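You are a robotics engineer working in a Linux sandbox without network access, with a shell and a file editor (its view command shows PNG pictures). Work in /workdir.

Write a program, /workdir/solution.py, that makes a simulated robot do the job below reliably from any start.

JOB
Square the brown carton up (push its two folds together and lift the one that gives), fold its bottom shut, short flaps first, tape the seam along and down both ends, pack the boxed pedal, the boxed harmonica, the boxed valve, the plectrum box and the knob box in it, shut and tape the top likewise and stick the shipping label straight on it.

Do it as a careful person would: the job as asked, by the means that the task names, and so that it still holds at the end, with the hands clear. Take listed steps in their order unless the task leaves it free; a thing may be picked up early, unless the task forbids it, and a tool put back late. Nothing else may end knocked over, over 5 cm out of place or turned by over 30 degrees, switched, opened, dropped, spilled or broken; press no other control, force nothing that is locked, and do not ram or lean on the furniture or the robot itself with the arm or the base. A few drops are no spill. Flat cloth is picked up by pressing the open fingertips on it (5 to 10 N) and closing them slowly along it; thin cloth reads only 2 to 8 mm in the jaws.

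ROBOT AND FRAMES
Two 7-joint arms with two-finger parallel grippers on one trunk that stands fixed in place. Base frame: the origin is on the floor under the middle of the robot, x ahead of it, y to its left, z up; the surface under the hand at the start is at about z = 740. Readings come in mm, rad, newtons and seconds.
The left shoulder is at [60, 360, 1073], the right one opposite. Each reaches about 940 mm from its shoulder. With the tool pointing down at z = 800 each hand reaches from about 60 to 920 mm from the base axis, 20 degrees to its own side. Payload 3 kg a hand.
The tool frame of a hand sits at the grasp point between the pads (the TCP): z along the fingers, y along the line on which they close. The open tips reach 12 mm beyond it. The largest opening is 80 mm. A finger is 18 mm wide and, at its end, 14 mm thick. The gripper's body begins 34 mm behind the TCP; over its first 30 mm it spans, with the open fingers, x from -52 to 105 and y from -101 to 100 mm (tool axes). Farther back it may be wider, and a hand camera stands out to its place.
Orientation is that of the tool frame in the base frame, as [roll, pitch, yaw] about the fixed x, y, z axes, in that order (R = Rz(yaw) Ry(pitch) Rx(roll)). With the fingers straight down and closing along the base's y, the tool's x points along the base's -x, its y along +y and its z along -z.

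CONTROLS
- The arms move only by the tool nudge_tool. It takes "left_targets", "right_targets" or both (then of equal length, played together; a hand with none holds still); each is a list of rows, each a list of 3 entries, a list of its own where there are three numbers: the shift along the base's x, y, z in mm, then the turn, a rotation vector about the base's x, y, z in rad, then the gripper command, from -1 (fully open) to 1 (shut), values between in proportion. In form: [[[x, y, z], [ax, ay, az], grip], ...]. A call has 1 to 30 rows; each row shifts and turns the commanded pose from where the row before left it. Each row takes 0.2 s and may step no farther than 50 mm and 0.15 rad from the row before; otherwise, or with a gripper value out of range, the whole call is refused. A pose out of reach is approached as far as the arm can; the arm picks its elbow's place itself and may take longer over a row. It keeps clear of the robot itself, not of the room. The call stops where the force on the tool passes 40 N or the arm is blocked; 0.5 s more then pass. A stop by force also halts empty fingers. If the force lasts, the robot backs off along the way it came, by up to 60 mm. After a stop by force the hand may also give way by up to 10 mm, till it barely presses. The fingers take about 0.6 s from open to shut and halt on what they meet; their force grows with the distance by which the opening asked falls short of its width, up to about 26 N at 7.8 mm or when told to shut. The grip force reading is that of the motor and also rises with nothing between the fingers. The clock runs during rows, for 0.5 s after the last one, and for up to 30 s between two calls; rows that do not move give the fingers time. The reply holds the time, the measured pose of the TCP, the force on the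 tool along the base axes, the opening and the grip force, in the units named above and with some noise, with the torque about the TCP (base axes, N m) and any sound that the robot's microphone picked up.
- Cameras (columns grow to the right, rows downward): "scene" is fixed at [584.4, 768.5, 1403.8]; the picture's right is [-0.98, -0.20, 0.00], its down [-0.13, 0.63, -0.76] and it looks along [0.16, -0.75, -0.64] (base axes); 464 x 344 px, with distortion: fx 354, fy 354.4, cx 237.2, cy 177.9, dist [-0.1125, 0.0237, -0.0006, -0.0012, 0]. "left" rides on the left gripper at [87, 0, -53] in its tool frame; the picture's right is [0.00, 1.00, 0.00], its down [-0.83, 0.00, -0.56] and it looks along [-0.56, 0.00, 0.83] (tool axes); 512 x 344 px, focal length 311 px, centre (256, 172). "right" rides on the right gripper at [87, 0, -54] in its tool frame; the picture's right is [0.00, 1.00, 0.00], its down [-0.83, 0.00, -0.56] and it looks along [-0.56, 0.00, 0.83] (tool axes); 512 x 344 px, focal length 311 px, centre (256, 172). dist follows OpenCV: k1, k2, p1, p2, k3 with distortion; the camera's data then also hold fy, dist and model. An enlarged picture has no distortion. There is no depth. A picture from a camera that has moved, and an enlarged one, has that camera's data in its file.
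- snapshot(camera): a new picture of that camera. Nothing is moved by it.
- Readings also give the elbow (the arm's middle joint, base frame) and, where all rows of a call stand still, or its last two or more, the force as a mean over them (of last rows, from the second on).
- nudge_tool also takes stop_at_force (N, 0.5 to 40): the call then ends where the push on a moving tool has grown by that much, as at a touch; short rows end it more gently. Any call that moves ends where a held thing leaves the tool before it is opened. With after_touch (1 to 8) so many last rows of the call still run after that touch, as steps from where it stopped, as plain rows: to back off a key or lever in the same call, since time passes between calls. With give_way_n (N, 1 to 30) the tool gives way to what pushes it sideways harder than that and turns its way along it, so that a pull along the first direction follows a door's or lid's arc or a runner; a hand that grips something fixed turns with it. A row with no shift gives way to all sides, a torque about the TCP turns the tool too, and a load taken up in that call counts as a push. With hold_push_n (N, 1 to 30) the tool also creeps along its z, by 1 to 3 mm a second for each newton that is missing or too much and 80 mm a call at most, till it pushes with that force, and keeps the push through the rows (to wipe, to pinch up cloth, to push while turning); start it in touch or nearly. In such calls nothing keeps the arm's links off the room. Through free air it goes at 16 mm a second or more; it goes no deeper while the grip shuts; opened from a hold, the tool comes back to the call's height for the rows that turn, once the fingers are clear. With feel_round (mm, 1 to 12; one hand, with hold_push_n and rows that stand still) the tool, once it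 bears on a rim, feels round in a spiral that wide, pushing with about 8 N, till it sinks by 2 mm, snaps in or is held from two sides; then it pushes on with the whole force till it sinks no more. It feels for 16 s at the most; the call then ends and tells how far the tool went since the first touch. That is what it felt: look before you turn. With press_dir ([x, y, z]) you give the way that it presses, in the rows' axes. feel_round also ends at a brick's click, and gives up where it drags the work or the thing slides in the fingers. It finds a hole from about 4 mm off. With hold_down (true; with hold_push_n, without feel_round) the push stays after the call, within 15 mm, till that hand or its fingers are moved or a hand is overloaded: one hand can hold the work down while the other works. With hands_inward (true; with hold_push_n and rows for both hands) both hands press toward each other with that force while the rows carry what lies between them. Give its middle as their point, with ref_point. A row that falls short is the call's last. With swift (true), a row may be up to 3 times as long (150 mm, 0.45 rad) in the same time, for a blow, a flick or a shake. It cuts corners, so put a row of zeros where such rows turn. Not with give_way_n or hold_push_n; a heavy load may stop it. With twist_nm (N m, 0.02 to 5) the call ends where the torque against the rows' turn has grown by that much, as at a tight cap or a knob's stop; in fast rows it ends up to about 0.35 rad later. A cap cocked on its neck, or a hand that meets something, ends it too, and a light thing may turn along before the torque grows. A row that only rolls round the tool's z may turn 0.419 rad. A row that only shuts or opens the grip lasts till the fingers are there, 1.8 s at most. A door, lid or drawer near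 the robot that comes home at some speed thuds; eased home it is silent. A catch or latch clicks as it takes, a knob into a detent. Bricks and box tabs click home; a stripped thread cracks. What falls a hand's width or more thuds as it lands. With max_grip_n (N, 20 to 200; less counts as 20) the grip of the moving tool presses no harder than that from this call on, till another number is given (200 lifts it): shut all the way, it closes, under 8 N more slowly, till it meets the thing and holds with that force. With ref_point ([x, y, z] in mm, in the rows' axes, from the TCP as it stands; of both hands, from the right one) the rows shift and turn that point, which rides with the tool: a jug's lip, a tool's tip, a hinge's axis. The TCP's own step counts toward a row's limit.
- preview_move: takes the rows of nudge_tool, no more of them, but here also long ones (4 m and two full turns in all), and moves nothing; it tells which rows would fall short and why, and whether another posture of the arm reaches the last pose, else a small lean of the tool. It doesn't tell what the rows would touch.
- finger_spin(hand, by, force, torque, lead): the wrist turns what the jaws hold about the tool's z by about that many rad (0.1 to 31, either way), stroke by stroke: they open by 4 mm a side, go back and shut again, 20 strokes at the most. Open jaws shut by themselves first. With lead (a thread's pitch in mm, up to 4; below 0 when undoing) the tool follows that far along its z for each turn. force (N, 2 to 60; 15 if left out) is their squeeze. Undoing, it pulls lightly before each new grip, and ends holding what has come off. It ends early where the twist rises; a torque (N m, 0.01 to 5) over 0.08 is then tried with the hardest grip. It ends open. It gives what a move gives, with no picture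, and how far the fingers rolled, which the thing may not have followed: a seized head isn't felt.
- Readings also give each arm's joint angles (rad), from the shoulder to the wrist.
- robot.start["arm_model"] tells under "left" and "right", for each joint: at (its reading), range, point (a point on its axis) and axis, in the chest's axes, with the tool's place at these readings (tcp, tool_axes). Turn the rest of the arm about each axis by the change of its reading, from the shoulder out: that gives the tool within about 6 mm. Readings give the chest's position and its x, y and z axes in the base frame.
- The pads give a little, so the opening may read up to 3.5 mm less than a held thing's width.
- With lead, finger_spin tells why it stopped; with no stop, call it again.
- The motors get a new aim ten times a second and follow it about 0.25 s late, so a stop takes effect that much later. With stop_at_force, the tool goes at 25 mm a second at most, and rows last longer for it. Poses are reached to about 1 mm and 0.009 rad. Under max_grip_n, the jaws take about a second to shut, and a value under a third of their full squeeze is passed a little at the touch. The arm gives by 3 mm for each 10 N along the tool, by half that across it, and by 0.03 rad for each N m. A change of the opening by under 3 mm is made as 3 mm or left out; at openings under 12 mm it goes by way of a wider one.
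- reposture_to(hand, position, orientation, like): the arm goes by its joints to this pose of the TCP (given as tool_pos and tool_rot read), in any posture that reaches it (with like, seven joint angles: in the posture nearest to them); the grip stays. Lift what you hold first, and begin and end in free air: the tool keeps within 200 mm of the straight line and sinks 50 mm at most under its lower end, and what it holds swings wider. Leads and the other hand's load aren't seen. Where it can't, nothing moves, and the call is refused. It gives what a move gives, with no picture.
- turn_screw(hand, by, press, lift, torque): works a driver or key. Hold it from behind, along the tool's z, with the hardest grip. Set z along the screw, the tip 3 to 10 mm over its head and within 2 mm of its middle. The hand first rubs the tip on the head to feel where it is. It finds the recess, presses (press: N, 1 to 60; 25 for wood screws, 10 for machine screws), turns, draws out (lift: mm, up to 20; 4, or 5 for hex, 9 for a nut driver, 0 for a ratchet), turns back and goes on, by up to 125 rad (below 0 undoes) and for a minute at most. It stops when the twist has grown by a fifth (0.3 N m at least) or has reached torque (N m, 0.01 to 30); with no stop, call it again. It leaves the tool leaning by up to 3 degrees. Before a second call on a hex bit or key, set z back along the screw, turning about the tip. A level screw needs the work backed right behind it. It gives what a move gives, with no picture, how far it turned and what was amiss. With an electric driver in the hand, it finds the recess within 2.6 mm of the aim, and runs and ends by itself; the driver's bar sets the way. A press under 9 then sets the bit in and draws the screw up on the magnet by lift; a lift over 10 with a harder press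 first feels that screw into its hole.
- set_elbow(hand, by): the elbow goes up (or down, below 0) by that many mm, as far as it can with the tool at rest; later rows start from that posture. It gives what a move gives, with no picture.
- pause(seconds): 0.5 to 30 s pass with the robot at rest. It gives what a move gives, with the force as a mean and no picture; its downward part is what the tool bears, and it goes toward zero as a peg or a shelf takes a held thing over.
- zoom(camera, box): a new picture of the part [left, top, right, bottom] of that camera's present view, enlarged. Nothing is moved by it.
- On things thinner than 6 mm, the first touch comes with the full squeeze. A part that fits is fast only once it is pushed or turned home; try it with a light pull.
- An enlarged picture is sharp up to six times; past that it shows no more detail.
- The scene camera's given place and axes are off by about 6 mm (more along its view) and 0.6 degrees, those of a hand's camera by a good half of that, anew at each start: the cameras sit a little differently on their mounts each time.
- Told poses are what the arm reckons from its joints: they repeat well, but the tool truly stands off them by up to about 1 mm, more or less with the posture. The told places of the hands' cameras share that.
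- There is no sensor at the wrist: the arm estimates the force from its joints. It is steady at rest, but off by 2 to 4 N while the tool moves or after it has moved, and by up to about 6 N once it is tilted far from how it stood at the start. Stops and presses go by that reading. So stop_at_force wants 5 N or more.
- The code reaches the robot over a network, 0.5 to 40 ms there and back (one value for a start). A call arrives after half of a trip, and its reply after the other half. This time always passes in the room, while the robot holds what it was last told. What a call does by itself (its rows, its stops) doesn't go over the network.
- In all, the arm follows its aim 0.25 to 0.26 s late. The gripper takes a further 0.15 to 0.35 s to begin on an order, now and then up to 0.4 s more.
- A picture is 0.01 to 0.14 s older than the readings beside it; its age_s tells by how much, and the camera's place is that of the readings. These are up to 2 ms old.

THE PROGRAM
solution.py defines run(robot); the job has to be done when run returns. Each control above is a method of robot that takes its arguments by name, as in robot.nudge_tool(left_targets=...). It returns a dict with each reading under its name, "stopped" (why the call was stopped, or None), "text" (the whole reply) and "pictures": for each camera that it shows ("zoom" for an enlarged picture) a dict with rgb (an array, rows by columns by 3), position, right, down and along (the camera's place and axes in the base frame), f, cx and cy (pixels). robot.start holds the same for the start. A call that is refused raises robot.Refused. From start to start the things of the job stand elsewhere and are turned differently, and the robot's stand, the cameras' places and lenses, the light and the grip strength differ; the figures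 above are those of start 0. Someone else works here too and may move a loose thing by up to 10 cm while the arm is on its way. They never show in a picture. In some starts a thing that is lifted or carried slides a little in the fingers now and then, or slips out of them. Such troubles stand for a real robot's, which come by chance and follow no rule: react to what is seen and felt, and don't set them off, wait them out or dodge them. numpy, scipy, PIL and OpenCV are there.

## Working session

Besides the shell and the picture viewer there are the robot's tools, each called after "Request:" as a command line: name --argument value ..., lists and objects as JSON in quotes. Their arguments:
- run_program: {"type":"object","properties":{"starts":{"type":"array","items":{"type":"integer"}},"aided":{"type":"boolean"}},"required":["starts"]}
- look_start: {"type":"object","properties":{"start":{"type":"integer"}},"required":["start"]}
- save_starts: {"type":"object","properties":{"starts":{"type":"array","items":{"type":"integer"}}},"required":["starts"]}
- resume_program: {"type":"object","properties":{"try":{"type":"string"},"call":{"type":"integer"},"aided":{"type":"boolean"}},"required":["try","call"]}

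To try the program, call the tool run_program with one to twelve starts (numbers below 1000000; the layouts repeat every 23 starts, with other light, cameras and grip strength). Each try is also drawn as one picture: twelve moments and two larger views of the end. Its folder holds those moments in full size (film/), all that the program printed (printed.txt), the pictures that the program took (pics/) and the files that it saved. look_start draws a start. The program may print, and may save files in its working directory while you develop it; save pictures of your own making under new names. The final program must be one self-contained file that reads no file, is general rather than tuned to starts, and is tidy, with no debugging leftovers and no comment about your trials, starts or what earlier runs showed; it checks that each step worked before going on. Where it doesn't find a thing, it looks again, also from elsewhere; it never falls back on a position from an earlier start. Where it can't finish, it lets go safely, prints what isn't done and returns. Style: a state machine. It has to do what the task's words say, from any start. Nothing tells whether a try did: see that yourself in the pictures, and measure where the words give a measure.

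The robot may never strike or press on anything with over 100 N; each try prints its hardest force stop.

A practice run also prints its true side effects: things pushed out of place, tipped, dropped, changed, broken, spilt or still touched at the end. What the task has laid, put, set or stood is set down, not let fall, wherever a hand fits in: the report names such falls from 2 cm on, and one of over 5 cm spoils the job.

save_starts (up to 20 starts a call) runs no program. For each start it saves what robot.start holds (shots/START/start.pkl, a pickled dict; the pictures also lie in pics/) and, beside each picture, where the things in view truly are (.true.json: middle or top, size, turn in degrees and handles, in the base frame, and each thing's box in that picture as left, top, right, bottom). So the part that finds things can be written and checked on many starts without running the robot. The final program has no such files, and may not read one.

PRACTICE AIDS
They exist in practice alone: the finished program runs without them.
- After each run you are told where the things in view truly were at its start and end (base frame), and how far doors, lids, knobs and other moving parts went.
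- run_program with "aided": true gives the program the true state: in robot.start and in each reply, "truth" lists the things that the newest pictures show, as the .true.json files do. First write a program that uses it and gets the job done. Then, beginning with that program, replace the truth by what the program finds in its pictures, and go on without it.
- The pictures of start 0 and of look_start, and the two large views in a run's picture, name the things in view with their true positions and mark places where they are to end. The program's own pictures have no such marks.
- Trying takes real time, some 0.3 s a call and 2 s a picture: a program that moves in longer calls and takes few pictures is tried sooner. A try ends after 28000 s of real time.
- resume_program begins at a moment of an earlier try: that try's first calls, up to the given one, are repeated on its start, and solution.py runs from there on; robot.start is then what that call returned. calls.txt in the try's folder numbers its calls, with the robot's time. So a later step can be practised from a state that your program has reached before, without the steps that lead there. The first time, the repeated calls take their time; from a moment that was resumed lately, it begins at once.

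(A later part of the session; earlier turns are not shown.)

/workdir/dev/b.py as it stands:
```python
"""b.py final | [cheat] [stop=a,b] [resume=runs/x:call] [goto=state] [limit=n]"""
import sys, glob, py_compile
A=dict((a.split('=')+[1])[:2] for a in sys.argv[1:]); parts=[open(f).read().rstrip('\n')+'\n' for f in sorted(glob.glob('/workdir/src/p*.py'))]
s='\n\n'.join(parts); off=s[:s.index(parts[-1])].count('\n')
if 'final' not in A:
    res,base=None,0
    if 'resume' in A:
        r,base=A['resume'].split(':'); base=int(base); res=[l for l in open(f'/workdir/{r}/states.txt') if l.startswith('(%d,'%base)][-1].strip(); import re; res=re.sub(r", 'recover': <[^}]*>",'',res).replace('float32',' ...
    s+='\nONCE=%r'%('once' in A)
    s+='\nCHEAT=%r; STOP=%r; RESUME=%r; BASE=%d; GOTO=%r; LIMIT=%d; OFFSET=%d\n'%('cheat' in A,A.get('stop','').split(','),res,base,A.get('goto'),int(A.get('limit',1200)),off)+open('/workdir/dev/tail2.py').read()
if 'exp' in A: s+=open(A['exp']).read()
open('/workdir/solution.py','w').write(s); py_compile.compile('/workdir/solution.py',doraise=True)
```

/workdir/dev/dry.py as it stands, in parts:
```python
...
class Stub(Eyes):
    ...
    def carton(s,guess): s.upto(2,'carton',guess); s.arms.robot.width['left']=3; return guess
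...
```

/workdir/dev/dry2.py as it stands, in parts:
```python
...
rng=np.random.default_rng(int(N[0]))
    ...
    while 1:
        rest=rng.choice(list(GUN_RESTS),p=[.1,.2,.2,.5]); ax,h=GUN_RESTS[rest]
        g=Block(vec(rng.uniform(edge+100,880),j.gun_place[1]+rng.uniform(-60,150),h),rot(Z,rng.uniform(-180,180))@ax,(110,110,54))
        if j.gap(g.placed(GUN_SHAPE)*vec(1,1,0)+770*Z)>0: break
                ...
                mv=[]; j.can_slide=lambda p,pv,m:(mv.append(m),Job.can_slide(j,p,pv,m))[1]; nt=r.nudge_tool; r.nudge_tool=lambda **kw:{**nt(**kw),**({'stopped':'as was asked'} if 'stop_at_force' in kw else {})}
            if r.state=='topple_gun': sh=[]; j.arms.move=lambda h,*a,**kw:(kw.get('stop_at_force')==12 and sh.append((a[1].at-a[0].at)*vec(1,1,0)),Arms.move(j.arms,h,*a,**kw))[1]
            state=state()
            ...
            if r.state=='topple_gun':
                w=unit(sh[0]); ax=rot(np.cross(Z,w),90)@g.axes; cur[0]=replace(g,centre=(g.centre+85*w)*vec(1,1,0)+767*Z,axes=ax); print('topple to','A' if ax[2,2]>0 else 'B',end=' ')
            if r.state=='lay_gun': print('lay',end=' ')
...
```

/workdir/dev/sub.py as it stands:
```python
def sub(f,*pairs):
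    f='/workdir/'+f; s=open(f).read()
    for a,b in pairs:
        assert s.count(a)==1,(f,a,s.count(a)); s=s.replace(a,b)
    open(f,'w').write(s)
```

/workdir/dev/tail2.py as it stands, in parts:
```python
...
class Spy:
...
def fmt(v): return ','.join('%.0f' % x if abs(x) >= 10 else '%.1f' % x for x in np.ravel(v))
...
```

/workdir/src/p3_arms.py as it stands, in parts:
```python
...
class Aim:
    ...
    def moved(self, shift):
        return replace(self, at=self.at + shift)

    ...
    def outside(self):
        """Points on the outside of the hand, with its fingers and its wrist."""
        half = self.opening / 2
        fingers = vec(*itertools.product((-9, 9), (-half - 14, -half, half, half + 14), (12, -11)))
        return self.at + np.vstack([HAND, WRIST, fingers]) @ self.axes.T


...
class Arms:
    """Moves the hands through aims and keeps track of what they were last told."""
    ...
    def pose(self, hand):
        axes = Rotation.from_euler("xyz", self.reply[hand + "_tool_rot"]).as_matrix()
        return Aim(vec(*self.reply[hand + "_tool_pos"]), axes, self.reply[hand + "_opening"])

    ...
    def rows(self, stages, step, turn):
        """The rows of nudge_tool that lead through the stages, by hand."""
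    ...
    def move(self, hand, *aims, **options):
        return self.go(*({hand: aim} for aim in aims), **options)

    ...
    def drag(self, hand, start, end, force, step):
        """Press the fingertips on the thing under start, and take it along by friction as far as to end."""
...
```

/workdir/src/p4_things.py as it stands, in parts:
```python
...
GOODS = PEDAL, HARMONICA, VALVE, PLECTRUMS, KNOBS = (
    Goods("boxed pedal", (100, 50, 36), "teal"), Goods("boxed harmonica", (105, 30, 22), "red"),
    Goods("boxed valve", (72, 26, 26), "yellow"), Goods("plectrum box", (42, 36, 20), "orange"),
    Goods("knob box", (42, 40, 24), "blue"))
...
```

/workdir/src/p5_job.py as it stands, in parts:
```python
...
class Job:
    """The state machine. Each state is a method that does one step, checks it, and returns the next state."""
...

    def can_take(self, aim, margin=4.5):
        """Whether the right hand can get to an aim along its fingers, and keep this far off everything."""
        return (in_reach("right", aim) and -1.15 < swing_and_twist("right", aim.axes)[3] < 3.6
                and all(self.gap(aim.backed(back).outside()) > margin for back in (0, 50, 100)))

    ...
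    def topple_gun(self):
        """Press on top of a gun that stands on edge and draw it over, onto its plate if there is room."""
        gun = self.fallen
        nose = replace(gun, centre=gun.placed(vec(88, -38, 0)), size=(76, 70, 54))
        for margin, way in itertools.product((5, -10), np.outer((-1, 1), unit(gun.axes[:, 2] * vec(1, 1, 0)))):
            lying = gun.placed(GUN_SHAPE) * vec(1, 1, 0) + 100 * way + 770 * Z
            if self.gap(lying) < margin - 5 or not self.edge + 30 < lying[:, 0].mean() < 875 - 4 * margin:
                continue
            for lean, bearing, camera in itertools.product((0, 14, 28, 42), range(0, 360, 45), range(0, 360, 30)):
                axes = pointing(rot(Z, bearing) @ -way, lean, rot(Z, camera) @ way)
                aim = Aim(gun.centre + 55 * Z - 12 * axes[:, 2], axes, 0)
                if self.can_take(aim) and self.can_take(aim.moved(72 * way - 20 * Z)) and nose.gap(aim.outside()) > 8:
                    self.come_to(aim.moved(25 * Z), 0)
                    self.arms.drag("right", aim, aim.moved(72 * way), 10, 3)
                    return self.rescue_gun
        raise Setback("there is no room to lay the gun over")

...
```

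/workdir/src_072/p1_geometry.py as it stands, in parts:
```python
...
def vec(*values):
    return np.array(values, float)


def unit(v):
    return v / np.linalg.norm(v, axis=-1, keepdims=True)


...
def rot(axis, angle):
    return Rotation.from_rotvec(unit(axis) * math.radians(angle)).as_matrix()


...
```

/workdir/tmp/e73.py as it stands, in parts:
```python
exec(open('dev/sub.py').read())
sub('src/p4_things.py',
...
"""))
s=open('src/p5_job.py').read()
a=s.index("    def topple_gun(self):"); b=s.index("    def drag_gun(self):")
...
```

```bash
cd /workdir; cat > tmp/e.py <<'E'
exec(open('dev/sub.py').read())
sub('src/p5_job.py',("def can_take(self, aim, margin=4.5):","def can_take(self, aim):"),("and keep this far off everything.","and keep off everything."),("outside()) > margin for back","outside()) > 4.5 for back"))
sub('dev/dry2.py',("""if r.state=='topple_gun': sh=[]; j.arms.move=lambda h,*a,**kw:(kw.get('stop_at_force')==12 and sh.append((a[1].at-a[0].at)*vec(1,1,0)),Arms.move(j.arms,h,*a,**kw))[1]""",
"""if r.state=='topple_gun': sh=[]; j.arms.drag=lambda h,a,b,*k:(sh.append(b.at-a.at),Arms.drag(j.arms,h,a,b,*k)); nt=r.nudge_tool; r.nudge_tool=lambda **kw:{**nt(**kw),**({'stopped':'as was asked'} if 'stop_at_force' in kw else {})}"""),
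("w=unit(sh[0]);","del r.nudge_tool; w=unit(sh[0]);"),("p=[.1,.2,.2,.5]","p=[0,0,.5,.5]"),("j.gun_place[1]+rng.uniform(-60,150),h),rot(Z,rng.uniform(-180,180))","j.carton.y-rng.uniform(110,220),h),rot(Z,rng.uniform(-35,25))"),("edge+100,880","edge+60,800"))
E
python3 tmp/e.py; grep -n "wrist_torque\|_force'" dev/dry.py | head -3; (timeout 250 python3 dev/dry2.py 1 14 > tmp/d2.txt 2>&1 &) ; timeout 200 python3 dev/dry.py 0 16 4 2>&1 | grep -iE "stow|pick|put_back|rror|==|done|packed" | cut -c1-200; sleep 20; cut -c1-200 tmp/d2.txt
```

```text
15:            r.update({h+'_tool_pos':p.tolist(),h+'_tool_rot':Rotation.from_matrix(R).as_euler('xyz').tolist(),h+'_force':[0,f,0],h+'_opening':max(s.open[h],s.width[h]) if s.open[h]<1 else s.open[h],h+'_joint angles':s.q[h].round(2).tolist()})
54:        return s.rep('as was asked' if 'stop_at_force' in kw and s.state in('align','overbend') else None)
  File "/workdir/src/p5_job.py", line 806, in pick
KeyError: 'left_wrist_torque'
== 10 bottom up home [ 712. -272.    0.] carton y -15 roller [ 603. -229.  799.] yaw -16: topple to A lay 1s
== 19 upright home [ 805. -229.    0.] carton y -15 roller [ 694. -185.  799.] yaw -33: topple to B drag [140. -20.  30.] lay 1s
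== 19 bottom up home [ 805. -229.    0.] carton y -15 roller [ 679. -212.  799.] yaw -17: topple to B lay 1s
== 2 upright home [ 707. -313.    3.] carton y -24 roll [ 663. -156.  795.] yaw -19: topple to A lay 1s
== 0 bottom up home [ 793. -275.    0.] carton y -15 roll [ 707. -233.  795.] yaw 23: topple to A lay 1s
== 2 bottom up home [ 707. -313.    3.] carton y -24 roller [ 597. -202.  799.] yaw 12: topple to B lay 1s
       lay_gun lay_gun:762 r [ 760. -337. 1082.] err 0/0 SW 503 j7 0.00
== 8 bottom up home [ 732. -272.  -10.] carton y -15 roller [ 627. -183.  799.] yaw -7: topple to A lay 1s
== 8 upright home [ 732. -272.  -10.] carton y -15 roller [ 773. -190.  799.] yaw -19: topple to B drag [-20. -20.  30.] lay 1s
== 7 bottom up home [ 724. -317.    8.] carton y -24 roller [ 688. -216.  799.] yaw -26: topple to B lay 1s
       lay_gun lay_gun:760 r [ 671. -409. 1150.] err 0/0 SW 460 j7 0.00
== 12 bottom up home [ 727. -379.    0.] carton y -74 roller [ 751. -205.  799.] yaw 13: topple to B lay 1s
       lay_gun lay_gun:760 r [ 668. -446. 1150.] err 0/0 SW 435 j7 0.00
== 8 upright home [ 732. -272.  -10.] carton y -15 roll [ 774. -220.  795.] yaw 18: topple to A lay 1s
== 7 upright home [ 724. -317.    8.] carton y -24 roll [ 572. -205.  795.] yaw 8: topple to A lay 1s
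== 9 bottom up home [ 741. -170.  -10.] carton y 20 roll [ 620. -161.  795.] yaw 13: topple to A lay 1s
== 22 bottom up home [ 719. -272.    0.] carton y -15 roll [ 681. -223.  795.] yaw -10: topple to A lay 1s
```

```bash
cd /workdir; sed -i "s/h+'_force':\[0,f,0\],/h+'_force':[0,f,0],h+'_wrist_torque':[0.1,0.1,0],/" dev/dry.py; cat > dev/x3.py <<'E'

# ---- experiment: one gun drop near the carton, one crowded item, one drop over the carton
import random
_plain = Spy.__getattr__
RNG = random.Random(); TODO = {}
def _attr(s, name):
    call = _plain(s, name)
    if name != 'nudge_tool': return call
    def wrapped_call(**kw):
        fr = sys._getframe(1)
        while fr and not isinstance(fr.f_locals.get('self'), Job): fr = fr.f_back
        state = fr.f_code.co_name; hand = 'left' if state == 'stow' else 'right'; rows = kw.get(hand + '_targets'); job = fr.f_locals['self']
        if not hasattr(Spy, 'seeded'):
            Spy.seeded = True; RNG.seed(int(s.start['pictures']['scene']['rgb'].sum()))
            if not RESUME: TODO.update(gun=RNG.randint(8, 17), crowd=RNG.choice(GOODS[:3]), drop=RNG.choice(GOODS))
        still = [[0, 0, 0], [0, 0, 0]]
        def let(rows, text):
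            width = job.arms.reply[hand + '_opening']
            if rows: call(**{hand + '_targets': rows})
            call(**{hand + '_targets': [still + [1 - (width + (24 if hand == 'right' else 7)) / 40]] * 7})
            if text == 'crowd': call(left_targets=[[[0, 0, 15], [0, 0, 0], 1 - (width + 7) / 40]] * 3)
            rep = dict(call(**{hand + '_targets': [still + [1]] * 4}))
            print('DROP', text, state, 'row', len(rows), fmt(rep[hand + '_tool_pos']), 'o', rep[hand + '_opening'], file=LOG, flush=True)
            rep['stopped'] = 'the held thing left the tool (made)'
            return rep
        if rows and len(kw) == 1 and rows[0][2] == 1 and job.arms.reply[hand + '_opening'] > 15:
            if state == 'tape' and 'gun' in TODO and len(rows) > 24: return let(rows[:TODO.pop('gun')], 'gun')
            if state == 'stow' and job.held:
                item, block, grip, width = job.held
                if TODO.get('crowd') is item:
                    del TODO['crowd']; others = [(math.dist(s.known[o.name]['centre'], block.centre), o) for o in GOODS if o is not item and o not in job.packed and o.name in s.known]
                    o = min(others, key=lambda e: e[0])[1]; across = unit(grip.axes[:, 1] * vec(1, 1, 0)); d = (vec(*s.known[o.name]['centre']) - block.centre) @ across
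                    by = np.sign(d) * (abs(d) - width / 2 - (o.size[1] if o.size[0] > 50 else 42) / 2 - RNG.uniform(9, 13)) * across
                    return let([[[0, 0, 2], [0, 0, 0], 1]] + [[(by / 6).tolist(), [0, 0, 0], 1]] * 6, 'crowd')
                if TODO.get('drop') is item and len(rows) > 10:
                    del TODO['drop']; return let(rows[:len(rows) - RNG.randint(0, 3)], 'over ' + item.name)
        return call(**kw)
    return wrapped_call
Spy.__getattr__ = _attr
_room = Job.make_room
def _make_room(self, block, grip, torque):
    print('     ROOM torque', fmt(torque * 10), 'across', fmt(grip.axes[:, 1] * 10), 'short', fmt(self.arms.pose('left').at - grip.at), file=LOG, flush=True)
    return _room(self, block, grip, torque)
Job.make_room = _make_room
E
timeout 300 python3 dev/dry.py 0 16 4 21 2>&1 | grep -iE "stow|pick|put_back|rror|==|done|packed" | cut -c1-200; python3 dev/b.py exp=dev/x3.py resume=runs/072_start50:276 stop=take_gun limit=200
```

```text
== 0 edge 560 calls 461 pics 101 t 1151 rep 11 flat [715. -30.   0.] align align shift[-12.   4.   0.] -3,10 -17,10 15,10 -2,-12 -2,33 
== 16 edge 510 calls 447 pics 100 t 1128 rep 10 flat [ 655. -117.    0.] align align -3,10 -17,10 15,10 -2,-12 -2,33 
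== 4 edge 510 calls 462 pics 101 t 1155 rep 11 flat [665.  76.   0.] align align shift[ 0. 20.  0.] -3,10 -17,10 15,10 -2,-12 -2,33 
== 21 edge 510 calls 446 pics 100 t 1129 rep 9 flat [ 665. -124.    0.] align align -3,10 -17,10 15,10 -2,-12 -2,33 
```

Request:
resume_program --try "runs/072_start50" --call 276 --aided true

```text
start 50: the program crashed; ended at 636 s after 0 calls; force stops 1, the hardest at 40 N; side effects: none; picture: runs/073_start50/film.png
truly, at the start (base frame, mm): brown carton middle [722.0, 151.0, 742.0], turned -97.0 degrees; boxed pedal middle [809.0, 396.0, 764.0], turned -88.0 degrees; brown carton inside top [678.0, 157.0, 818.0], turned -97.0 degrees; boxed harmonica middle [729.0, 393.0, 757.0], turned -88.0 degrees; boxed valve middle [659.0, 391.0, 759.0], turned -88.0 degrees; plectrum box middle [588.0, 430.0, 756.0], turned -88.0 degrees; knob box middle [591.0, 346.0, 758.0], turned -88.0 degrees; shipping label middle [667.0, -343.0, 815.0], turned -102.0 degrees; brown carton back bottom flap middle [616.0, 14.0, 751.0], turned to 0.0 degrees (shut 90.0, open 0.0); brown carton right bottom flap middle [615.0, -22.0, 744.0], turned to -0.0 degrees (shut 90.0, open 0.0); brown carton back wall middle [704.0, 3.0, 751.0], turned to 178.0 degrees (shut 90.0, open 0.0); brown carton front bottom flap middle [634.0, 162.0, 742.0], turned to 0.0 degrees (shut 90.0, open 0.0); red tape gun middle [715.0, -184.0, 769.0], turned -6.0 degrees; brown carton left bottom flap middle [642.0, 197.0, 748.0], turned to 0.0 degrees (shut 90.0, open 0.0); brown carton back top flap middle [792.0, -8.0, 751.0], turned to 0.0 degrees (shut 90.0, open 0.0); brown carton left wall middle [727.0, 186.0, 748.0], turned to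 2.0 degrees (shut 90.0, open 0.0)
truly, at the end (base frame, mm): brown carton middle [658.0, -39.0, 866.0], turned -4.0 degrees; boxed pedal middle [809.0, 396.0, 764.0], turned -88.0 degrees; boxed harmonica middle [729.0, 393.0, 757.0], turned -88.0 degrees; boxed valve middle [659.0, 391.0, 759.0], turned -88.0 degrees; plectrum box middle [588.0, 430.0, 756.0], turned -88.0 degrees; knob box middle [591.0, 346.0, 758.0], turned -88.0 degrees; shipping label middle [667.0, -343.0, 815.0], turned -102.0 degrees; brown carton front bottom flap middle [660.0, -10.0, 942.0], turned to 50.2 degrees (shut 90.0, open 0.0); brown carton left bottom flap middle [589.0, 42.0, 912.0], turned to 92.2 degrees (shut 90.0, open 0.0); brown carton right bottom flap middle [736.0, 33.0, 915.0], turned to 87.1 degrees (shut 90.0, open 0.0); red tape gun middle [662.0, -77.0, 789.0], turned -11.0 degrees; brown carton back bottom flap middle [665.0, 85.0, 941.0], turned to 51.1 degrees (shut 90.0, open 0.0); brown carton left wall middle [551.0, 45.0, 866.0], turned to 90.0 degrees (shut 90.0, open 0.0); brown carton right wall middle [774.0, 31.0, 866.0], turned to 90.0 degrees (shut 90.0, open 0.0); brown carton front top flap middle [658.0, -38.0, 778.0], turned to 1.4 degrees (shut 90.0, open 0.0); label feeder middle [693.0, -348.0, 777.0], turned -102.0 degrees
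truly, parts that move: brown carton back bottom flap turns from 90 (shut) to 0 (open) degrees: 0 at the start, -93.1 to 90.4 on the way, 51.1 at the end; brown carton right bottom flap turns from 90 (shut) to 0 (open) degrees: -0 at the start, -0 to 141.4 on the way, 87.1 at the end; brown carton back wall turns from 90 (shut) to 0 (open) degrees: 178 at the start, 45 to 178 on the way, 90 at the end; brown carton front bottom flap turns from 90 (shut) to 0 (open) degrees: 0 at the start, -94.6 to 90.3 on the way, 50.2 at the end; brown carton left bottom flap turns from 90 (shut) to 0 (open) degrees: 0 at the start, 0 to 152 on the way, 92.2 at the end; brown carton back top flap turns from 90 (shut) to 0 (open) degrees: 0 at the start, -0.3 to 1.9 on the way, 0.6 at the end; brown carton left wall turns from 90 (shut) to 0 (open) degrees: 2 at the start, 2 to 135 on the way, 90 at the end; heated propagator warmth selector turns from 0 (shut) to 150 (open) degrees: 0 at the start, 0 to 0 on the way, 0 at the end
Traceback (most recent call last):
  File "solution.py", line 2079, in run
    try: job.run()
         ~~~~~~~^^
  File "solution.py", line 1120, in run
    state = state()
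  File "solution.py", line 2061, in outer
    return inner(self)
  File "solution.py", line 1717, in topple_gun
    self.come_to(aim.moved(25 * Z), 0)
    ~~~~~~~~~~~~^^^^^^^^^^^^^^^^^^^^^^
  File "solution.py", line 1682, in come_to
    self.arms.move("right", high, aim.backed(120), aim.backed(back), step=30)
    ~~~~~~~~~~~~~~^^^^^^^^^^^^^^^^^^^^^^^^^^^^^^^^^^^^^^^^^^^^^^^^^^^^^^^^^^^
  File "solution.py", line 346, in move
    return self.go(*({hand: aim} for aim in aims), **options)
           ~~~~~~~^^^^^^^^^^^^^^^^^^^^^^^^^^^^^^^^^^^^^^^^^^^
  File "solution.py", line 318, in go
    self.reply = self.robot.nudge_tool(**{hand + "_targets": batch[hand] for hand in rows}, **options)
                 ~~~~~~~~~~~~~~~~~~~~~^^^^^^^^^^^^^^^^^^^^^^^^^^^^^^^^^^^^^^^^^^^^^^^^^^^^^^^^^^^^^^^^
  File "solution.py", line 2094, in wrapped_call
    Spy.seeded = True; RNG.seed(int(s.start['pictures']['scene']['rgb'].sum()))
                                    ~~~~~~~~~~~~~~~~~~~^^^^^^^^^
KeyError: 'scene'
```

```bash
cd /workdir; python3 dev/b.py resume=runs/072_start50:276 stop=take_gun limit=200; tail -5 solution.py; grep -c "x3\|TODO" solution.py
```

```text
        if ONCE: raise Stop
        return inner(state)
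    job.recover = recover
    try: job.run()
    except Stop: print('stopped for development')
0
```

Request:
resume_program --try "runs/072_start50" --call 276 --aided true

```text
start 50: the program ran to its end; ended at 774 s after 61 calls; force stops 0; side effects: none; picture: runs/074_start50/film.png
truly, at the start (base frame, mm): brown carton middle [722.0, 151.0, 742.0], turned -97.0 degrees; boxed pedal middle [809.0, 396.0, 764.0], turned -88.0 degrees; brown carton inside top [678.0, 157.0, 818.0], turned -97.0 degrees; boxed harmonica middle [729.0, 393.0, 757.0], turned -88.0 degrees; boxed valve middle [659.0, 391.0, 759.0], turned -88.0 degrees; plectrum box middle [588.0, 430.0, 756.0], turned -88.0 degrees; knob box middle [591.0, 346.0, 758.0], turned -88.0 degrees; shipping label middle [667.0, -343.0, 815.0], turned -102.0 degrees; brown carton back bottom flap middle [616.0, 14.0, 751.0], turned to 0.0 degrees (shut 90.0, open 0.0); brown carton right bottom flap middle [615.0, -22.0, 744.0], turned to -0.0 degrees (shut 90.0, open 0.0); brown carton back wall middle [704.0, 3.0, 751.0], turned to 178.0 degrees (shut 90.0, open 0.0); brown carton front bottom flap middle [634.0, 162.0, 742.0], turned to 0.0 degrees (shut 90.0, open 0.0); red tape gun middle [715.0, -184.0, 769.0], turned -6.0 degrees; brown carton left bottom flap middle [642.0, 197.0, 748.0], turned to 0.0 degrees (shut 90.0, open 0.0); brown carton back top flap middle [792.0, -8.0, 751.0], turned to 0.0 degrees (shut 90.0, open 0.0); brown carton left wall middle [727.0, 186.0, 748.0], turned to 2.0 degrees (shut 90.0, open 0.0)
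truly, at the end (base frame, mm): brown carton middle [658.0, -39.0, 866.0], turned -4.0 degrees; boxed pedal middle [809.0, 396.0, 764.0], turned -88.0 degrees; boxed harmonica middle [729.0, 393.0, 757.0], turned -88.0 degrees; boxed valve middle [659.0, 391.0, 759.0], turned -88.0 degrees; plectrum box middle [588.0, 430.0, 756.0], turned -88.0 degrees; shipping label middle [667.0, -343.0, 815.0], turned -102.0 degrees; brown carton front bottom flap middle [660.0, -10.0, 942.0], turned to 50.2 degrees (shut 90.0, open 0.0); brown carton right bottom flap middle [736.0, 33.0, 915.0], turned to 87.1 degrees (shut 90.0, open 0.0); brown carton left bottom flap middle [589.0, 42.0, 912.0], turned to 92.2 degrees (shut 90.0, open 0.0); brown carton back bottom flap middle [665.0, 85.0, 941.0], turned to 51.1 degrees (shut 90.0, open 0.0); brown carton left wall middle [551.0, 45.0, 866.0], turned to 90.0 degrees (shut 90.0, open 0.0); brown carton front top flap middle [658.0, -38.0, 778.0], turned to 1.4 degrees (shut 90.0, open 0.0); red tape gun middle [711.0, -160.0, 769.0], turned -6.0 degrees; brown carton back wall middle [667.0, 114.0, 866.0], turned to 90.0 degrees (shut 90.0, open 0.0); brown carton left top flap middle [551.0, 45.0, 782.0], turned to 0.0 degrees (shut 90.0, open 0.0); brown carton back top flap middle [667.0, 114.0, 778.0], turned to 0.2 degrees (shut 90.0, open 0.0)
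truly, parts that move: brown carton back bottom flap turns from 90 (shut) to 0 (open) degrees: 0 at the start, 0 to 51.1 on the way, 51.1 at the end; brown carton right bottom flap turns from 90 (shut) to 0 (open) degrees: -0 at the start, -0 to 87.1 on the way, 87.1 at the end; brown carton back wall turns from 90 (shut) to 0 (open) degrees: 178 at the start, 90 to 178 on the way, 90 at the end; brown carton front bottom flap turns from 90 (shut) to 0 (open) degrees: 0 at the start, 0 to 50.2 on the way, 50.2 at the end; brown carton left bottom flap turns from 90 (shut) to 0 (open) degrees: 0 at the start, 0 to 92.2 on the way, 92.2 at the end; brown carton back top flap turns from 90 (shut) to 0 (open) degrees: 0 at the start, 0 to 0.2 on the way, 0.2 at the end; brown carton left wall turns from 90 (shut) to 0 (open) degrees: 2 at the start, 2 to 90 on the way, 90 at the end; brown carton right wall turns from 90 (shut) to 0 (open) degrees: 90 at the start, 90 to 90 on the way, 90 at the end
lay_gun: stopped in row 6 (right hand): the held thing left the tool; the commanded pose is now the measured one
stopped for development
```

```bash
cd /workdir; cut -c1-200 runs/074_start50/log.txt; grep -E "topple" runs/074_start50/trace.txt | sed 's/q\[[^]]*\]//g' | cut -c1-150
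```

```text
[276] 0s topple_gun
[282] 651s rescue_gun
     see carton  661,37,-3.9,92,88,52,50,0.0  #287 x2
     see fallen_gun  690,-145,767 x 9.8,-2.2,-0.1 z 0.1,0.1,10.0 bbox 654,-148,769 true 653,-147,769 yaw -13 tilt 0  #294 x3
[300] 680s lay_gun
SETBACK [304] lay_gun: stopped in row 6 (right hand): the held thing left the tool; the commanded pose is now the measured one
[306] 698s rescue_gun
     see carton  661,38,-3.8,81,88,51,50,-0.1 err -2.0,0.1,0.2,-11,0.8,0.1,0.2,-0.1 BAD #309 x2
     see fallen_gun  690,-145,767 x 9.8,-1.9,-0.1 z 0.1,0.1,10.0 bbox 653,-149,769 true 653,-147,769 yaw -11 tilt 0  #316 x3
[322] 722s lay_gun
[334] 769s tidy_gun
     see gun  748,-155,-6.3 err 1.1,-2.5,-0.3  #337 x1
278 641s topple_gun:713 nud r[694 -88 864] F[0 1 1] o0.0 g32  stopped in row 10 (right hand): the force on the tool changed by as much as was asked; t
279 643s topple_gun:713 nud r[694 -88 864] F[-2  0 10] o0.0 g33  
280 648s topple_gun:713 nud r[ 682 -158  852] F[0 1 0] o0.0 g33  
281 650s topple_gun:713 nud r[ 681 -158  876] F[-1  1  0] o0.0 g33  
282 651s topple_gun:713 nud r[ 644 -184  964] F[0 2 0] o0.0 g32  
```

```bash
cd /workdir; cat > tmp/e.py <<'E'
exec(open('dev/sub.py').read())
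sub('src/p5_job.py',("""aim.moved(72 * way), 10, 3)
                    return self.rescue_gun""","""aim.moved(72 * way), 10, 3)
                    return self.tidy_gun"""))
sub('dev/x3.py',("Spy.seeded = True; RNG.seed(int(s.start['pictures']['scene']['rgb'].sum()))\n            if not RESUME: TODO","Spy.seeded = True\n            if not RESUME: RNG.seed(int(s.start['pictures']['scene']['rgb'].sum())); TODO"))
E
python3 tmp/e.py; python3 dev/b.py exp=dev/x3.py limit=1050; cp -r src src_075
```

```text
(no output)
```

Request:
run_program --starts '[41,43,45,49,51,52,54,57,60,61,63,69]' --aided true

```text
start 41: the program ran to its end; ended at 1267 s after 571 calls; force stops 1, the hardest at 40 N; side effects: none; picture: runs/075_start41/film.png
truly, at the start (base frame, mm): brown carton middle [722.0, 60.0, 742.0], turned -96.0 degrees; boxed pedal middle [824.0, 299.0, 764.0], turned -88.0 degrees; brown carton inside top [678.0, 65.0, 818.0], turned -96.0 degrees; boxed harmonica middle [744.0, 296.0, 757.0], turned -88.0 degrees; boxed valve middle [674.0, 294.0, 759.0], turned -88.0 degrees; plectrum box middle [603.0, 334.0, 756.0], turned -88.0 degrees; knob box middle [605.0, 250.0, 758.0], turned -88.0 degrees; shipping label middle [778.0, -458.0, 815.0], turned -75.0 degrees; goods board middle [714.0, 295.0, 744.0], turned -88.0 degrees; kitchen scale tare button middle [794.0, 595.0, 899.0], slid to -0.0 (shut 0.0, open 2.0); brown carton back bottom flap middle [618.0, -79.0, 751.0], turned to 0.0 degrees (shut 90.0, open 0.0); brown carton left bottom flap middle [642.0, 104.0, 748.0], turned to 0.0 degrees (shut 90.0, open 0.0); brown carton back wall middle [706.0, -89.0, 751.0], turned to 178.0 degrees (shut 90.0, open 0.0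); brown carton left wall middle [726.0, 95.0, 748.0], turned to 2.0 degrees (shut 90.0, open 0.0); brown carton front bottom flap middle [634.0, 70.0, 742.0], turned to 0.0 degrees (shut 90.0, open 0.0); red tape gun middle [727.0, -288.0, 769.0], turned 1.0 degrees
truly, at the end (base frame, mm): brown carton middle [569.0, -38.0, 866.0], turned -17.0 degrees; boxed pedal middle [824.0, 299.0, 764.0], turned -88.0 degrees; brown carton inside top [591.0, 35.0, 911.0], turned -17.0 degrees; boxed harmonica middle [744.0, 296.0, 757.0], turned -88.0 degrees; boxed valve middle [674.0, 294.0, 759.0], turned -88.0 degrees; plectrum box middle [603.0, 334.0, 756.0], turned -88.0 degrees; knob box middle [605.0, 250.0, 758.0], turned -88.0 degrees; shipping label middle [778.0, -458.0, 815.0], turned -75.0 degrees; cress seedling middle [500.0, -670.0, 913.0], turned 80.0 degrees; brown carton back wall middle [619.0, 107.0, 866.0], turned to 92.6 degrees (shut 90.0, open 0.0); brown carton back bottom flap middle [608.0, 70.0, 917.0], turned to 90.3 degrees (shut 90.0, open 0.0); brown carton left bottom flap middle [523.0, 54.0, 913.0], turned to 90.1 degrees (shut 90.0, open 0.0); goods board middle [714.0, 295.0, 744.0], turned -88.0 degrees; moisture meter middle [169.0, -668.0, 873.0], turned 170.0 degrees; red tape gun middle [731.0, -285.0, 769.0], turned 0.0 degrees; label feeder middle [803.0, -452.0, 777.0], turned -75.0 degrees
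truly, parts that move: kitchen scale tare button slides from 0 (shut) to 2 (open) mm: -0 at the start, -0 to -0 on the way, -0 at the end; brown carton back bottom flap turns from 90 (shut) to 0 (open) degrees: 0 at the start, -93.7 to 90.3 on the way, 90.3 at the end; brown carton left bottom flap turns from 90 (shut) to 0 (open) degrees: 0 at the start, -0.2 to 150.8 on the way, 90.1 at the end; brown carton back wall turns from 90 (shut) to 0 (open) degrees: 178 at the start, 45 to 178 on the way, 92.6 at the end; brown carton left wall turns from 90 (shut) to 0 (open) degrees: 2 at the start, 2 to 135 on the way, 87.4 at the end; brown carton front bottom flap turns from 90 (shut) to 0 (open) degrees: 0 at the start, -93.9 to 90.3 on the way, 90.3 at the end; brown carton back top flap turns from 90 (shut) to 0 (open) degrees: 0 at the start, -0.6 to 1.6 on the way, 0.9 at the end; brown carton front top flap turns from 90 (shut) to 0 (open) degrees: 0 at the start, -0.4 to 2.2 on the way, 0.5 at the end
square: stopped in row 17 (right hand): the force on the tool passed its limit at 40 N (the readings are from after the stop); the commanded pose is now the measured one
tape: the held thing left the tool (made)
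tape: the roller does not meet the carton
tape: the right hand did not get to its aim
tape: the right hand did not get to its aim
Not done: tape the bottom, turn the carton upright, pack the boxed pedal, pack the boxed harmonica, pack the boxed valve, pack the plectrum box, pack the knob box, fold the top, tape the top, stick the label on

start 43: the program ran to its end; ended at 821 s after 346 calls; force stops 0; side effects: none; picture: runs/075_start43/film.png
truly, at the start (base frame, mm): brown carton middle [696.0, 12.0, 742.0], turned -91.0 degrees; boxed pedal middle [846.0, 236.0, 764.0], turned -91.0 degrees; brown carton inside top [652.0, 12.0, 818.0], turned -91.0 degrees; boxed harmonica middle [766.0, 237.0, 757.0], turned -91.0 degrees; boxed valve middle [696.0, 238.0, 759.0], turned -91.0 degrees; plectrum box middle [626.0, 281.0, 756.0], turned -91.0 degrees; knob box middle [625.0, 197.0, 758.0], turned -91.0 degrees; shipping label middle [664.0, -522.0, 815.0], turned -76.0 degrees; brown carton back bottom flap middle [606.0, -137.0, 751.0], turned to 0.0 degrees (shut 90.0, open 0.0); brown carton back wall middle [695.0, -138.0, 751.0], turned to 178.0 degrees (shut 90.0, open 0.0); red tape gun middle [729.0, -326.0, 769.0], turned -8.0 degrees; brown carton back top flap middle [784.0, -139.0, 751.0], turned to 0.0 degrees (shut 90.0, open 0.0); brown carton front bottom flap middle [607.0, 13.0, 742.0], turned to 0.0 degrees (shut 90.0, open 0.0); brown carton left bottom flap middle [612.0, 48.0, 748.0], turned to 0.0 degrees (shut 90.0, open 0.0); brown carton left wall middle [697.0, 47.0, 748.0], turned to 2.0 degrees (shut 90.0, open 0.0); brown carton front top flap middle [785.0, 11.0, 742.0], turned to 0.0 degrees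 (shut 90.0, open 0.0)
truly, at the end (base frame, mm): brown carton middle [673.0, -61.0, 866.0], turned 11.0 degrees; boxed pedal middle [846.0, 236.0, 764.0], turned -91.0 degrees; boxed harmonica middle [766.0, 237.0, 757.0], turned -91.0 degrees; boxed valve middle [696.0, 238.0, 759.0], turned -91.0 degrees; plectrum box middle [626.0, 281.0, 756.0], turned -91.0 degrees; knob box middle [625.0, 197.0, 758.0], turned -91.0 degrees; shipping label middle [664.0, -522.0, 815.0], turned -76.0 degrees; kitchen scale tare button middle [794.0, 545.0, 899.0], slid to -0.0 (shut 0.0, open 2.0); label feeder middle [690.0, -515.0, 777.0], turned -76.0 degrees; red tape gun middle [720.0, -322.0, 769.0], turned -7.0 degrees; brown carton back wall middle [649.0, 91.0, 866.0], turned to 92.2 degrees (shut 90.0, open 0.0); brown carton back bottom flap middle [657.0, 54.0, 917.0], turned to 90.3 degrees (shut 90.0, open 0.0); goods board middle [736.0, 238.0, 744.0], turned -91.0 degrees
truly, parts that move: brown carton back bottom flap turns from 90 (shut) to 0 (open) degrees: 0 at the start, -93.5 to 90.3 on the way, 90.3 at the end; brown carton back wall turns from 90 (shut) to 0 (open) degrees: 178 at the start, 45 to 178 on the way, 92.2 at the end; brown carton back top flap turns from 90 (shut) to 0 (open) degrees: 0 at the start, -0.2 to 0.8 on the way, 0.3 at the end; brown carton front bottom flap turns from 90 (shut) to 0 (open) degrees: 0 at the start, -95.1 to 90.3 on the way, 90.3 at the end; brown carton left bottom flap turns from 90 (shut) to 0 (open) degrees: 0 at the start, 0 to 149.5 on the way, 90 at the end; brown carton left wall turns from 90 (shut) to 0 (open) degrees: 2 at the start, 2 to 135 on the way, 87.8 at the end; brown carton front top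 flap turns from 90 (shut) to 0 (open) degrees: 0 at the start, 0 to 1.6 on the way, 1 at the end; kitchen scale tare button slides from 0 (shut) to 2 (open) mm: -0 at the start, -0 to -0 on the way, -0 at the end
tape: the held thing left the tool (made)
tape: the right hand did not get to its aim
return_gun: the right hand did not get to its aim
return_gun: the right hand did not get to its aim
return_gun: the right hand did not get to its aim
return_gun: the right hand did not get to its aim
Not done: tape the bottom, turn the carton upright, pack the boxed pedal, pack the boxed harmonica, pack the boxed valve, pack the plectrum box, pack the knob box, fold the top, tape the top, stick the label on, put the tape gun back

start 45: the program ran to its end; ended at 1726 s after 821 calls; force stops 0; side effects: order knobs was dropped, not set down; knob box was let fall 12 cm into its place; picture: runs/075_start45/film.png
truly, at the start (base frame, mm): brown carton middle [667.0, 78.0, 742.0], turned -86.0 degrees; boxed pedal middle [823.0, 297.0, 764.0], turned -90.0 degrees; brown carton inside top [623.0, 75.0, 818.0], turned -86.0 degrees; boxed harmonica middle [743.0, 297.0, 757.0], turned -90.0 degrees; boxed valve middle [673.0, 297.0, 759.0], turned -90.0 degrees; plectrum box middle [603.0, 339.0, 756.0], turned -90.0 degrees; knob box middle [604.0, 255.0, 758.0], turned -90.0 degrees; shipping label middle [695.0, -448.0, 815.0], turned -95.0 degrees; goods board middle [713.0, 297.0, 744.0], turned -90.0 degrees; brown carton left bottom flap middle [580.0, 108.0, 748.0], turned to 0.0 degrees (shut 90.0, open 0.0); brown carton left wall middle [665.0, 113.0, 748.0], turned to 2.0 degrees (shut 90.0, open 0.0); brown carton front bottom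 flap middle [578.0, 73.0, 742.0], turned to 0.0 degrees (shut 90.0, open 0.0); red tape gun middle [702.0, -284.0, 769.0], turned -1.0 degrees; brown carton back bottom flap middle [588.0, -77.0, 751.0], turned to 0.0 degrees (shut 90.0, open 0.0); brown carton back wall middle [676.0, -72.0, 751.0], turned to 178.0 degrees (shut 90.0, open 0.0); brown carton left top flap middle [750.0, 118.0, 748.0], turned to 0.0 degrees (shut 90.0, open 0.0)
truly, at the end (base frame, mm): brown carton middle [655.0, -96.0, 792.0], turned 173.0 degrees; shipping label middle [676.0, 12.0, 845.0], turned -97.0 degrees; cress seedling middle [500.0, -670.0, 913.0], turned 80.0 degrees; label feeder middle [721.0, -451.0, 777.0], turned -95.0 degrees; kitchen scale tare button middle [794.0, 595.0, 899.0], slid to -0.0 (shut 0.0, open 2.0); red tape gun middle [685.0, -274.0, 769.0], turned -3.0 degrees; goods board middle [713.0, 297.0, 744.0], turned -90.0 degrees
truly, parts that move: brown carton left bottom flap turns from 90 (shut) to 0 (open) degrees: 0 at the start, -0.1 to 151.3 on the way, 89.7 at the end; brown carton left wall turns from 90 (shut) to 0 (open) degrees: 2 at the start, 2 to 135 on the way, 91 at the end; brown carton front bottom flap turns from 90 (shut) to 0 (open) degrees: 0 at the start, -93.7 to 90.4 on the way, 90 at the end; brown carton back bottom flap turns from 90 (shut) to 0 (open) degrees: 0 at the start, -92.8 to 90.4 on the way, 90 at the end; brown carton back wall turns from 90 (shut) to 0 (open) degrees: 178 at the start, 45 to 178 on the way, 89 at the end; brown carton left top flap turns from 90 (shut) to 0 (open) degrees: 0 at the start, -70.3 to 144.6 on the way, 90 at the end; kitchen scale tare button slides from 0 (shut) to 2 (open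) mm: -0 at the start, -0 to -0 on the way, -0 at the end; brown carton back top flap turns from 90 (shut) to 0 (open) degrees: 0 at the start, -93.2 to 90.4 on the way, 90.3 at the end
tape: the held thing left the tool (made)
stow: the held thing left the tool (made)
stow: the held thing left the tool (made)
The carton is packed, taped and labelled.

start 49: the program ran to its end; ended at 1772 s after 830 calls; force stops 0; side effects: order harp was dropped, not set down; boxed harmonica was let fall 16 cm into its place; picture: runs/075_start49/film.png
truly, at the start (base frame, mm): brown carton middle [696.0, 43.0, 742.0], turned -82.0 degrees; boxed pedal middle [825.0, 295.0, 764.0], turned -90.0 degrees; brown carton inside top [652.0, 37.0, 818.0], turned -82.0 degrees; boxed harmonica middle [745.0, 295.0, 757.0], turned -90.0 degrees; boxed valve middle [675.0, 295.0, 759.0], turned -90.0 degrees; plectrum box middle [605.0, 337.0, 756.0], turned -90.0 degrees; knob box middle [605.0, 253.0, 758.0], turned -90.0 degrees; shipping label middle [688.0, -439.0, 815.0], turned -102.0 degrees; brown carton back bottom flap middle [630.0, -118.0, 751.0], turned to 0.0 degrees (shut 90.0, open 0.0); brown carton front bottom flap middle [608.0, 30.0, 742.0], turned to 0.0 degrees (shut 90.0, open 0.0); brown carton right bottom flap middle [639.0, -152.0, 744.0], turned to -0.0 degrees (shut 90.0, open 0.0); brown carton left bottom flap middle [607.0, 66.0, 748.0], turned to 0.0 degrees (shut 90.0, open 0.0); brown carton back wall middle [718.0, -105.0, 751.0], turned to 178.0 degrees (shut 90.0, open 0.0); brown carton left wall middle [691.0, 78.0, 748.0], turned to 2.0 degrees (shut 90.0, open 0.0); goods board middle [715.0, 295.0, 744.0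], turned -90.0 degrees; red tape gun middle [713.0, -282.0, 769.0], turned -2.0 degrees
truly, at the end (base frame, mm): brown carton middle [659.0, -95.0, 792.0], turned 174.0 degrees; shipping label middle [683.0, 18.0, 845.0], turned -97.0 degrees; cress seedling middle [500.0, -670.0, 913.0], turned 80.0 degrees; label feeder middle [713.0, -445.0, 777.0], turned -102.0 degrees; kitchen scale tare button middle [794.0, 595.0, 899.0], slid to -0.0 (shut 0.0, open 2.0); red tape gun middle [690.0, -273.0, 769.0], turned -2.0 degrees; goods board middle [715.0, 295.0, 744.0], turned -90.0 degrees; moisture meter middle [169.0, -668.0, 873.0], turned 170.0 degrees
truly, parts that move: brown carton back bottom flap turns from 90 (shut) to 0 (open) degrees: 0 at the start, -93.7 to 90.4 on the way, 90 at the end; brown carton front bottom flap turns from 90 (shut) to 0 (open) degrees: 0 at the start, -94.2 to 90.4 on the way, 90 at the end; brown carton right bottom flap turns from 90 (shut) to 0 (open) degrees: -0 at the start, -0 to 141.7 on the way, 89.7 at the end; brown carton left bottom flap turns from 90 (shut) to 0 (open) degrees: 0 at the start, -0.1 to 151.4 on the way, 89.7 at the end; brown carton back wall turns from 90 (shut) to 0 (open) degrees: 178 at the start, 45 to 178 on the way, 88.7 at the end; brown carton left wall turns from 90 (shut) to 0 (open) degrees: 2 at the start, 2 to 135 on the way, 91.3 at the end; kitchen scale tare button slides from 0 (shut) to 2 (open) mm: -0 at the start, -0 to -0 on the way, -0 at the end; brown carton back top flap turns from 90 (shut) to 0 (open) degrees: 0 at the start, -93.5 to 90.4 on the way, 90.3 at the end
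tape: the held thing left the tool (made)
stow: the held thing left the tool (made)
stow: the held thing left the tool (made)
The carton is packed, taped and labelled.

start 51: the program ran to its end; ended at 1922 s after 907 calls; force stops 1, the hardest at 40 N; side effects: order label is still touched; order picks was dropped, not set down; plectrum box was let fall 13 cm into its place; picture: runs/075_start51/film.png
truly, at the start (base frame, mm): brown carton middle [732.0, 76.0, 742.0], turned -89.0 degrees; boxed pedal middle [836.0, 298.0, 764.0], turned -88.0 degrees; brown carton inside top [688.0, 75.0, 818.0], turned -89.0 degrees; boxed harmonica middle [756.0, 296.0, 757.0], turned -88.0 degrees; boxed valve middle [686.0, 294.0, 759.0], turned -88.0 degrees; plectrum box middle [615.0, 334.0, 756.0], turned -88.0 degrees; knob box middle [618.0, 250.0, 758.0], turned -88.0 degrees; shipping label middle [743.0, -442.0, 815.0], turned -109.0 degrees; red tape gun middle [683.0, -280.0, 769.0], turned 0.0 degrees; brown carton back bottom flap middle [646.0, -75.0, 751.0], turned to 0.0 degrees (shut 90.0, open 0.0); brown carton back wall middle [735.0, -74.0, 751.0], turned to 178.0 degrees (shut 90.0, open 0.0); brown carton back top flap middle [824.0, -72.0, 751.0], turned to 0.0 degrees (shut 90.0, open 0.0); brown carton front bottom flap middle [644.0, 75.0, 742.0], turned to 0.0 degrees (shut 90.0, open 0.0); label feeder middle [768.0, -451.0, 777.0], turned -109.0 degrees; brown carton left bottom flap middle [647.0, 110.0, 748.0], turned to 0.0 degrees (shut 90.0, open 0.0); goods board middle [726.0, 295.0, 744.0], turned -88.0 degrees
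truly, at the end (base frame, mm): brown carton middle [652.0, -93.0, 792.0], turned 173.0 degrees; shipping label middle [513.0, -381.0, 1048.0], turned 180.0 degrees; cress seedling middle [500.0, -670.0, 913.0], turned 80.0 degrees; red tape gun middle [680.0, -280.0, 769.0], turned 1.0 degrees; label feeder middle [776.0, -456.0, 777.0], turned -110.0 degrees; moisture meter middle [169.0, -668.0, 873.0], turned 170.0 degrees; goods board middle [726.0, 295.0, 744.0], turned -88.0 degrees
truly, parts that move: brown carton back bottom flap turns from 90 (shut) to 0 (open) degrees: 0 at the start, -92.9 to 90.3 on the way, 90 at the end; brown carton back wall turns from 90 (shut) to 0 (open) degrees: 178 at the start, 45 to 178 on the way, 89.5 at the end; brown carton back top flap turns from 90 (shut) to 0 (open) degrees: 0 at the start, -93.5 to 90.4 on the way, 90.1 at the end; brown carton front bottom flap turns from 90 (shut) to 0 (open) degrees: 0 at the start, -93.9 to 90.3 on the way, 90 at the end; brown carton left bottom flap turns from 90 (shut) to 0 (open) degrees: 0 at the start, 0 to 150 on the way, 89.7 at the end; brown carton left wall turns from 90 (shut) to 0 (open) degrees: 2 at the start, 2 to 135 on the way, 90.5 at the end; brown carton front top flap turns from 90 (shut) to 0 (open) degrees: 0 at the start, -94.3 to 90.3 on the way, 90.2 at the end; brown carton left top flap turns from 90 (shut) to 0 (open) degrees: 0 at the start, -71.2 to 144.2 on the way, 89.9 at the end
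tape: the held thing left the tool (made)
stow: the held thing left the tool (made)
stow: the held thing left the tool (made)
press_label: the label is not to be seen on the carton
press_label: the label is not to be seen on the carton
press_label: the label is not to be seen on the carton
take_label: stopped in row 1 (right hand): the force on the tool passed its limit at 40 N (the readings are from after the stop); the commanded pose is now the measured one
press_label: the label is not to be seen on the carton
Not done: stick the label on

start 52: the program ran to its end; ended at 1735 s after 788 calls; force stops 0; side effects: order valve was dropped, not set down; boxed valve was let fall 18 cm into its place; picture: runs/075_start52/film.png
truly, at the start (base frame, mm): brown carton middle [669.0, 11.0, 742.0], turned -89.0 degrees; boxed pedal middle [645.0, 253.0, 764.0], turned 89.0 degrees; brown carton inside top [624.0, 10.0, 818.0], turned -89.0 degrees; boxed harmonica middle [725.0, 251.0, 757.0], turned 89.0 degrees; boxed valve middle [795.0, 249.0, 759.0], turned 89.0 degrees; plectrum box middle [864.0, 205.0, 756.0], turned 89.0 degrees; knob box middle [866.0, 289.0, 758.0], turned 89.0 degrees; shipping label middle [779.0, -499.0, 815.0], turned -107.0 degrees; brown carton back bottom flap middle [584.0, -141.0, 751.0], turned to 0.0 degrees (shut 90.0, open 0.0); brown carton right bottom flap middle [588.0, -176.0, 744.0], turned to -0.0 degrees (shut 90.0, open 0.0); goods board middle [755.0, 250.0, 744.0], turned 89.0 degrees; brown carton back wall middle [672.0, -138.0, 751.0], turned to 178.0 degrees (shut 90.0, open 0.0); brown carton right wall middle [673.0, -174.0, 744.0], turned to 2.0 degrees (shut 90.0, open 0.0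); brown carton left bottom flap middle [583.0, 44.0, 748.0], turned to 0.0 degrees (shut 90.0, open 0.0); brown carton front bottom flap middle [580.0, 9.0, 742.0], turned to 0.0 degrees (shut 90.0, open 0.0); red tape gun middle [682.0, -344.0, 769.0], turned 2.0 degrees
truly, at the end (base frame, mm): brown carton middle [654.0, -101.0, 792.0], turned 175.0 degrees; shipping label middle [679.0, 13.0, 845.0], turned -95.0 degrees; cress seedling middle [500.0, -720.0, 913.0], turned 80.0 degrees; red tape gun middle [688.0, -342.0, 769.0], turned 2.0 degrees; label feeder middle [804.0, -507.0, 777.0], turned -107.0 degrees
truly, parts that move: brown carton back bottom flap turns from 90 (shut) to 0 (open) degrees: 0 at the start, -93.1 to 90.4 on the way, 90 at the end; brown carton right bottom flap turns from 90 (shut) to 0 (open) degrees: -0 at the start, -0 to 147.6 on the way, 89.7 at the end; brown carton back wall turns from 90 (shut) to 0 (open) degrees: 178 at the start, 45 to 178 on the way, 89.2 at the end; brown carton right wall turns from 90 (shut) to 0 (open) degrees: 2 at the start, 2 to 135 on the way, 90.8 at the end; brown carton left bottom flap turns from 90 (shut) to 0 (open) degrees: 0 at the start, 0 to 152.3 on the way, 89.7 at the end; brown carton front bottom flap turns from 90 (shut) to 0 (open) degrees: 0 at the start, -92.7 to 90.4 on the way, 90 at the end; brown carton left wall turns from 90 (shut) to 0 (open) degrees: 2 at the start, 2 to 135 on the way, 90.8 at the end; brown carton left top flap turns from 90 (shut) to 0 (open) degrees: 0 at the start, -70.6 to 142.4 on the way, 90 at the end
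tape: the held thing left the tool (made)
stow: the held thing left the tool (made)
stow: the held thing left the tool (made)
The carton is packed, taped and labelled.

start 54: the program ran to its end; ended at 1876 s after 892 calls; force stops 0; side effects: order knobs was dropped, not set down; knob box was let fall 12 cm into its place; picture: runs/075_start54/film.png
truly, at the start (base frame, mm): brown carton middle [745.0, 68.0, 742.0], turned -89.0 degrees; boxed pedal middle [830.0, 284.0, 764.0], turned -92.0 degrees; brown carton inside top [700.0, 67.0, 818.0], turned -89.0 degrees; boxed harmonica middle [750.0, 286.0, 757.0], turned -92.0 degrees; boxed valve middle [680.0, 288.0, 759.0], turned -92.0 degrees; plectrum box middle [612.0, 332.0, 756.0], turned -92.0 degrees; knob box middle [609.0, 248.0, 758.0], turned -92.0 degrees; shipping label middle [680.0, -459.0, 815.0], turned -105.0 degrees; brown carton back bottom flap middle [659.0, -84.0, 751.0], turned to 0.0 degrees (shut 90.0, open 0.0); brown carton back wall middle [748.0, -82.0, 751.0], turned to 178.0 degrees (shut 90.0, open 0.0); red tape gun middle [696.0, -277.0, 769.0], turned -10.0 degrees; brown carton front bottom flap middle [656.0, 66.0, 742.0], turned to 0.0 degrees (shut 90.0, open 0.0); brown carton back top flap middle [837.0, -80.0, 751.0], turned to 0.0 degrees (shut 90.0, open 0.0); brown carton left bottom flap middle [659.0, 101.0, 748.0], turned to 0.0 degrees (shut 90.0, open 0.0); brown carton left wall middle [744.0, 103.0, 748.0], turned to 2.0 degrees (shut 90.0, open 0.0); goods board middle [720.0, 287.0, 744.0], turned -92.0 degrees
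truly, at the end (base frame, mm): brown carton middle [649.0, -91.0, 792.0], turned 173.0 degrees; shipping label middle [667.0, 24.0, 845.0], turned -97.0 degrees; cress seedling middle [500.0, -670.0, 913.0], turned 80.0 degrees; label feeder middle [705.0, -466.0, 777.0], turned -105.0 degrees; red tape gun middle [697.0, -276.0, 769.0], turned -9.0 degrees; moisture meter middle [169.0, -668.0, 873.0], turned 170.0 degrees; goods board middle [721.0, 287.0, 744.0], turned -92.0 degrees
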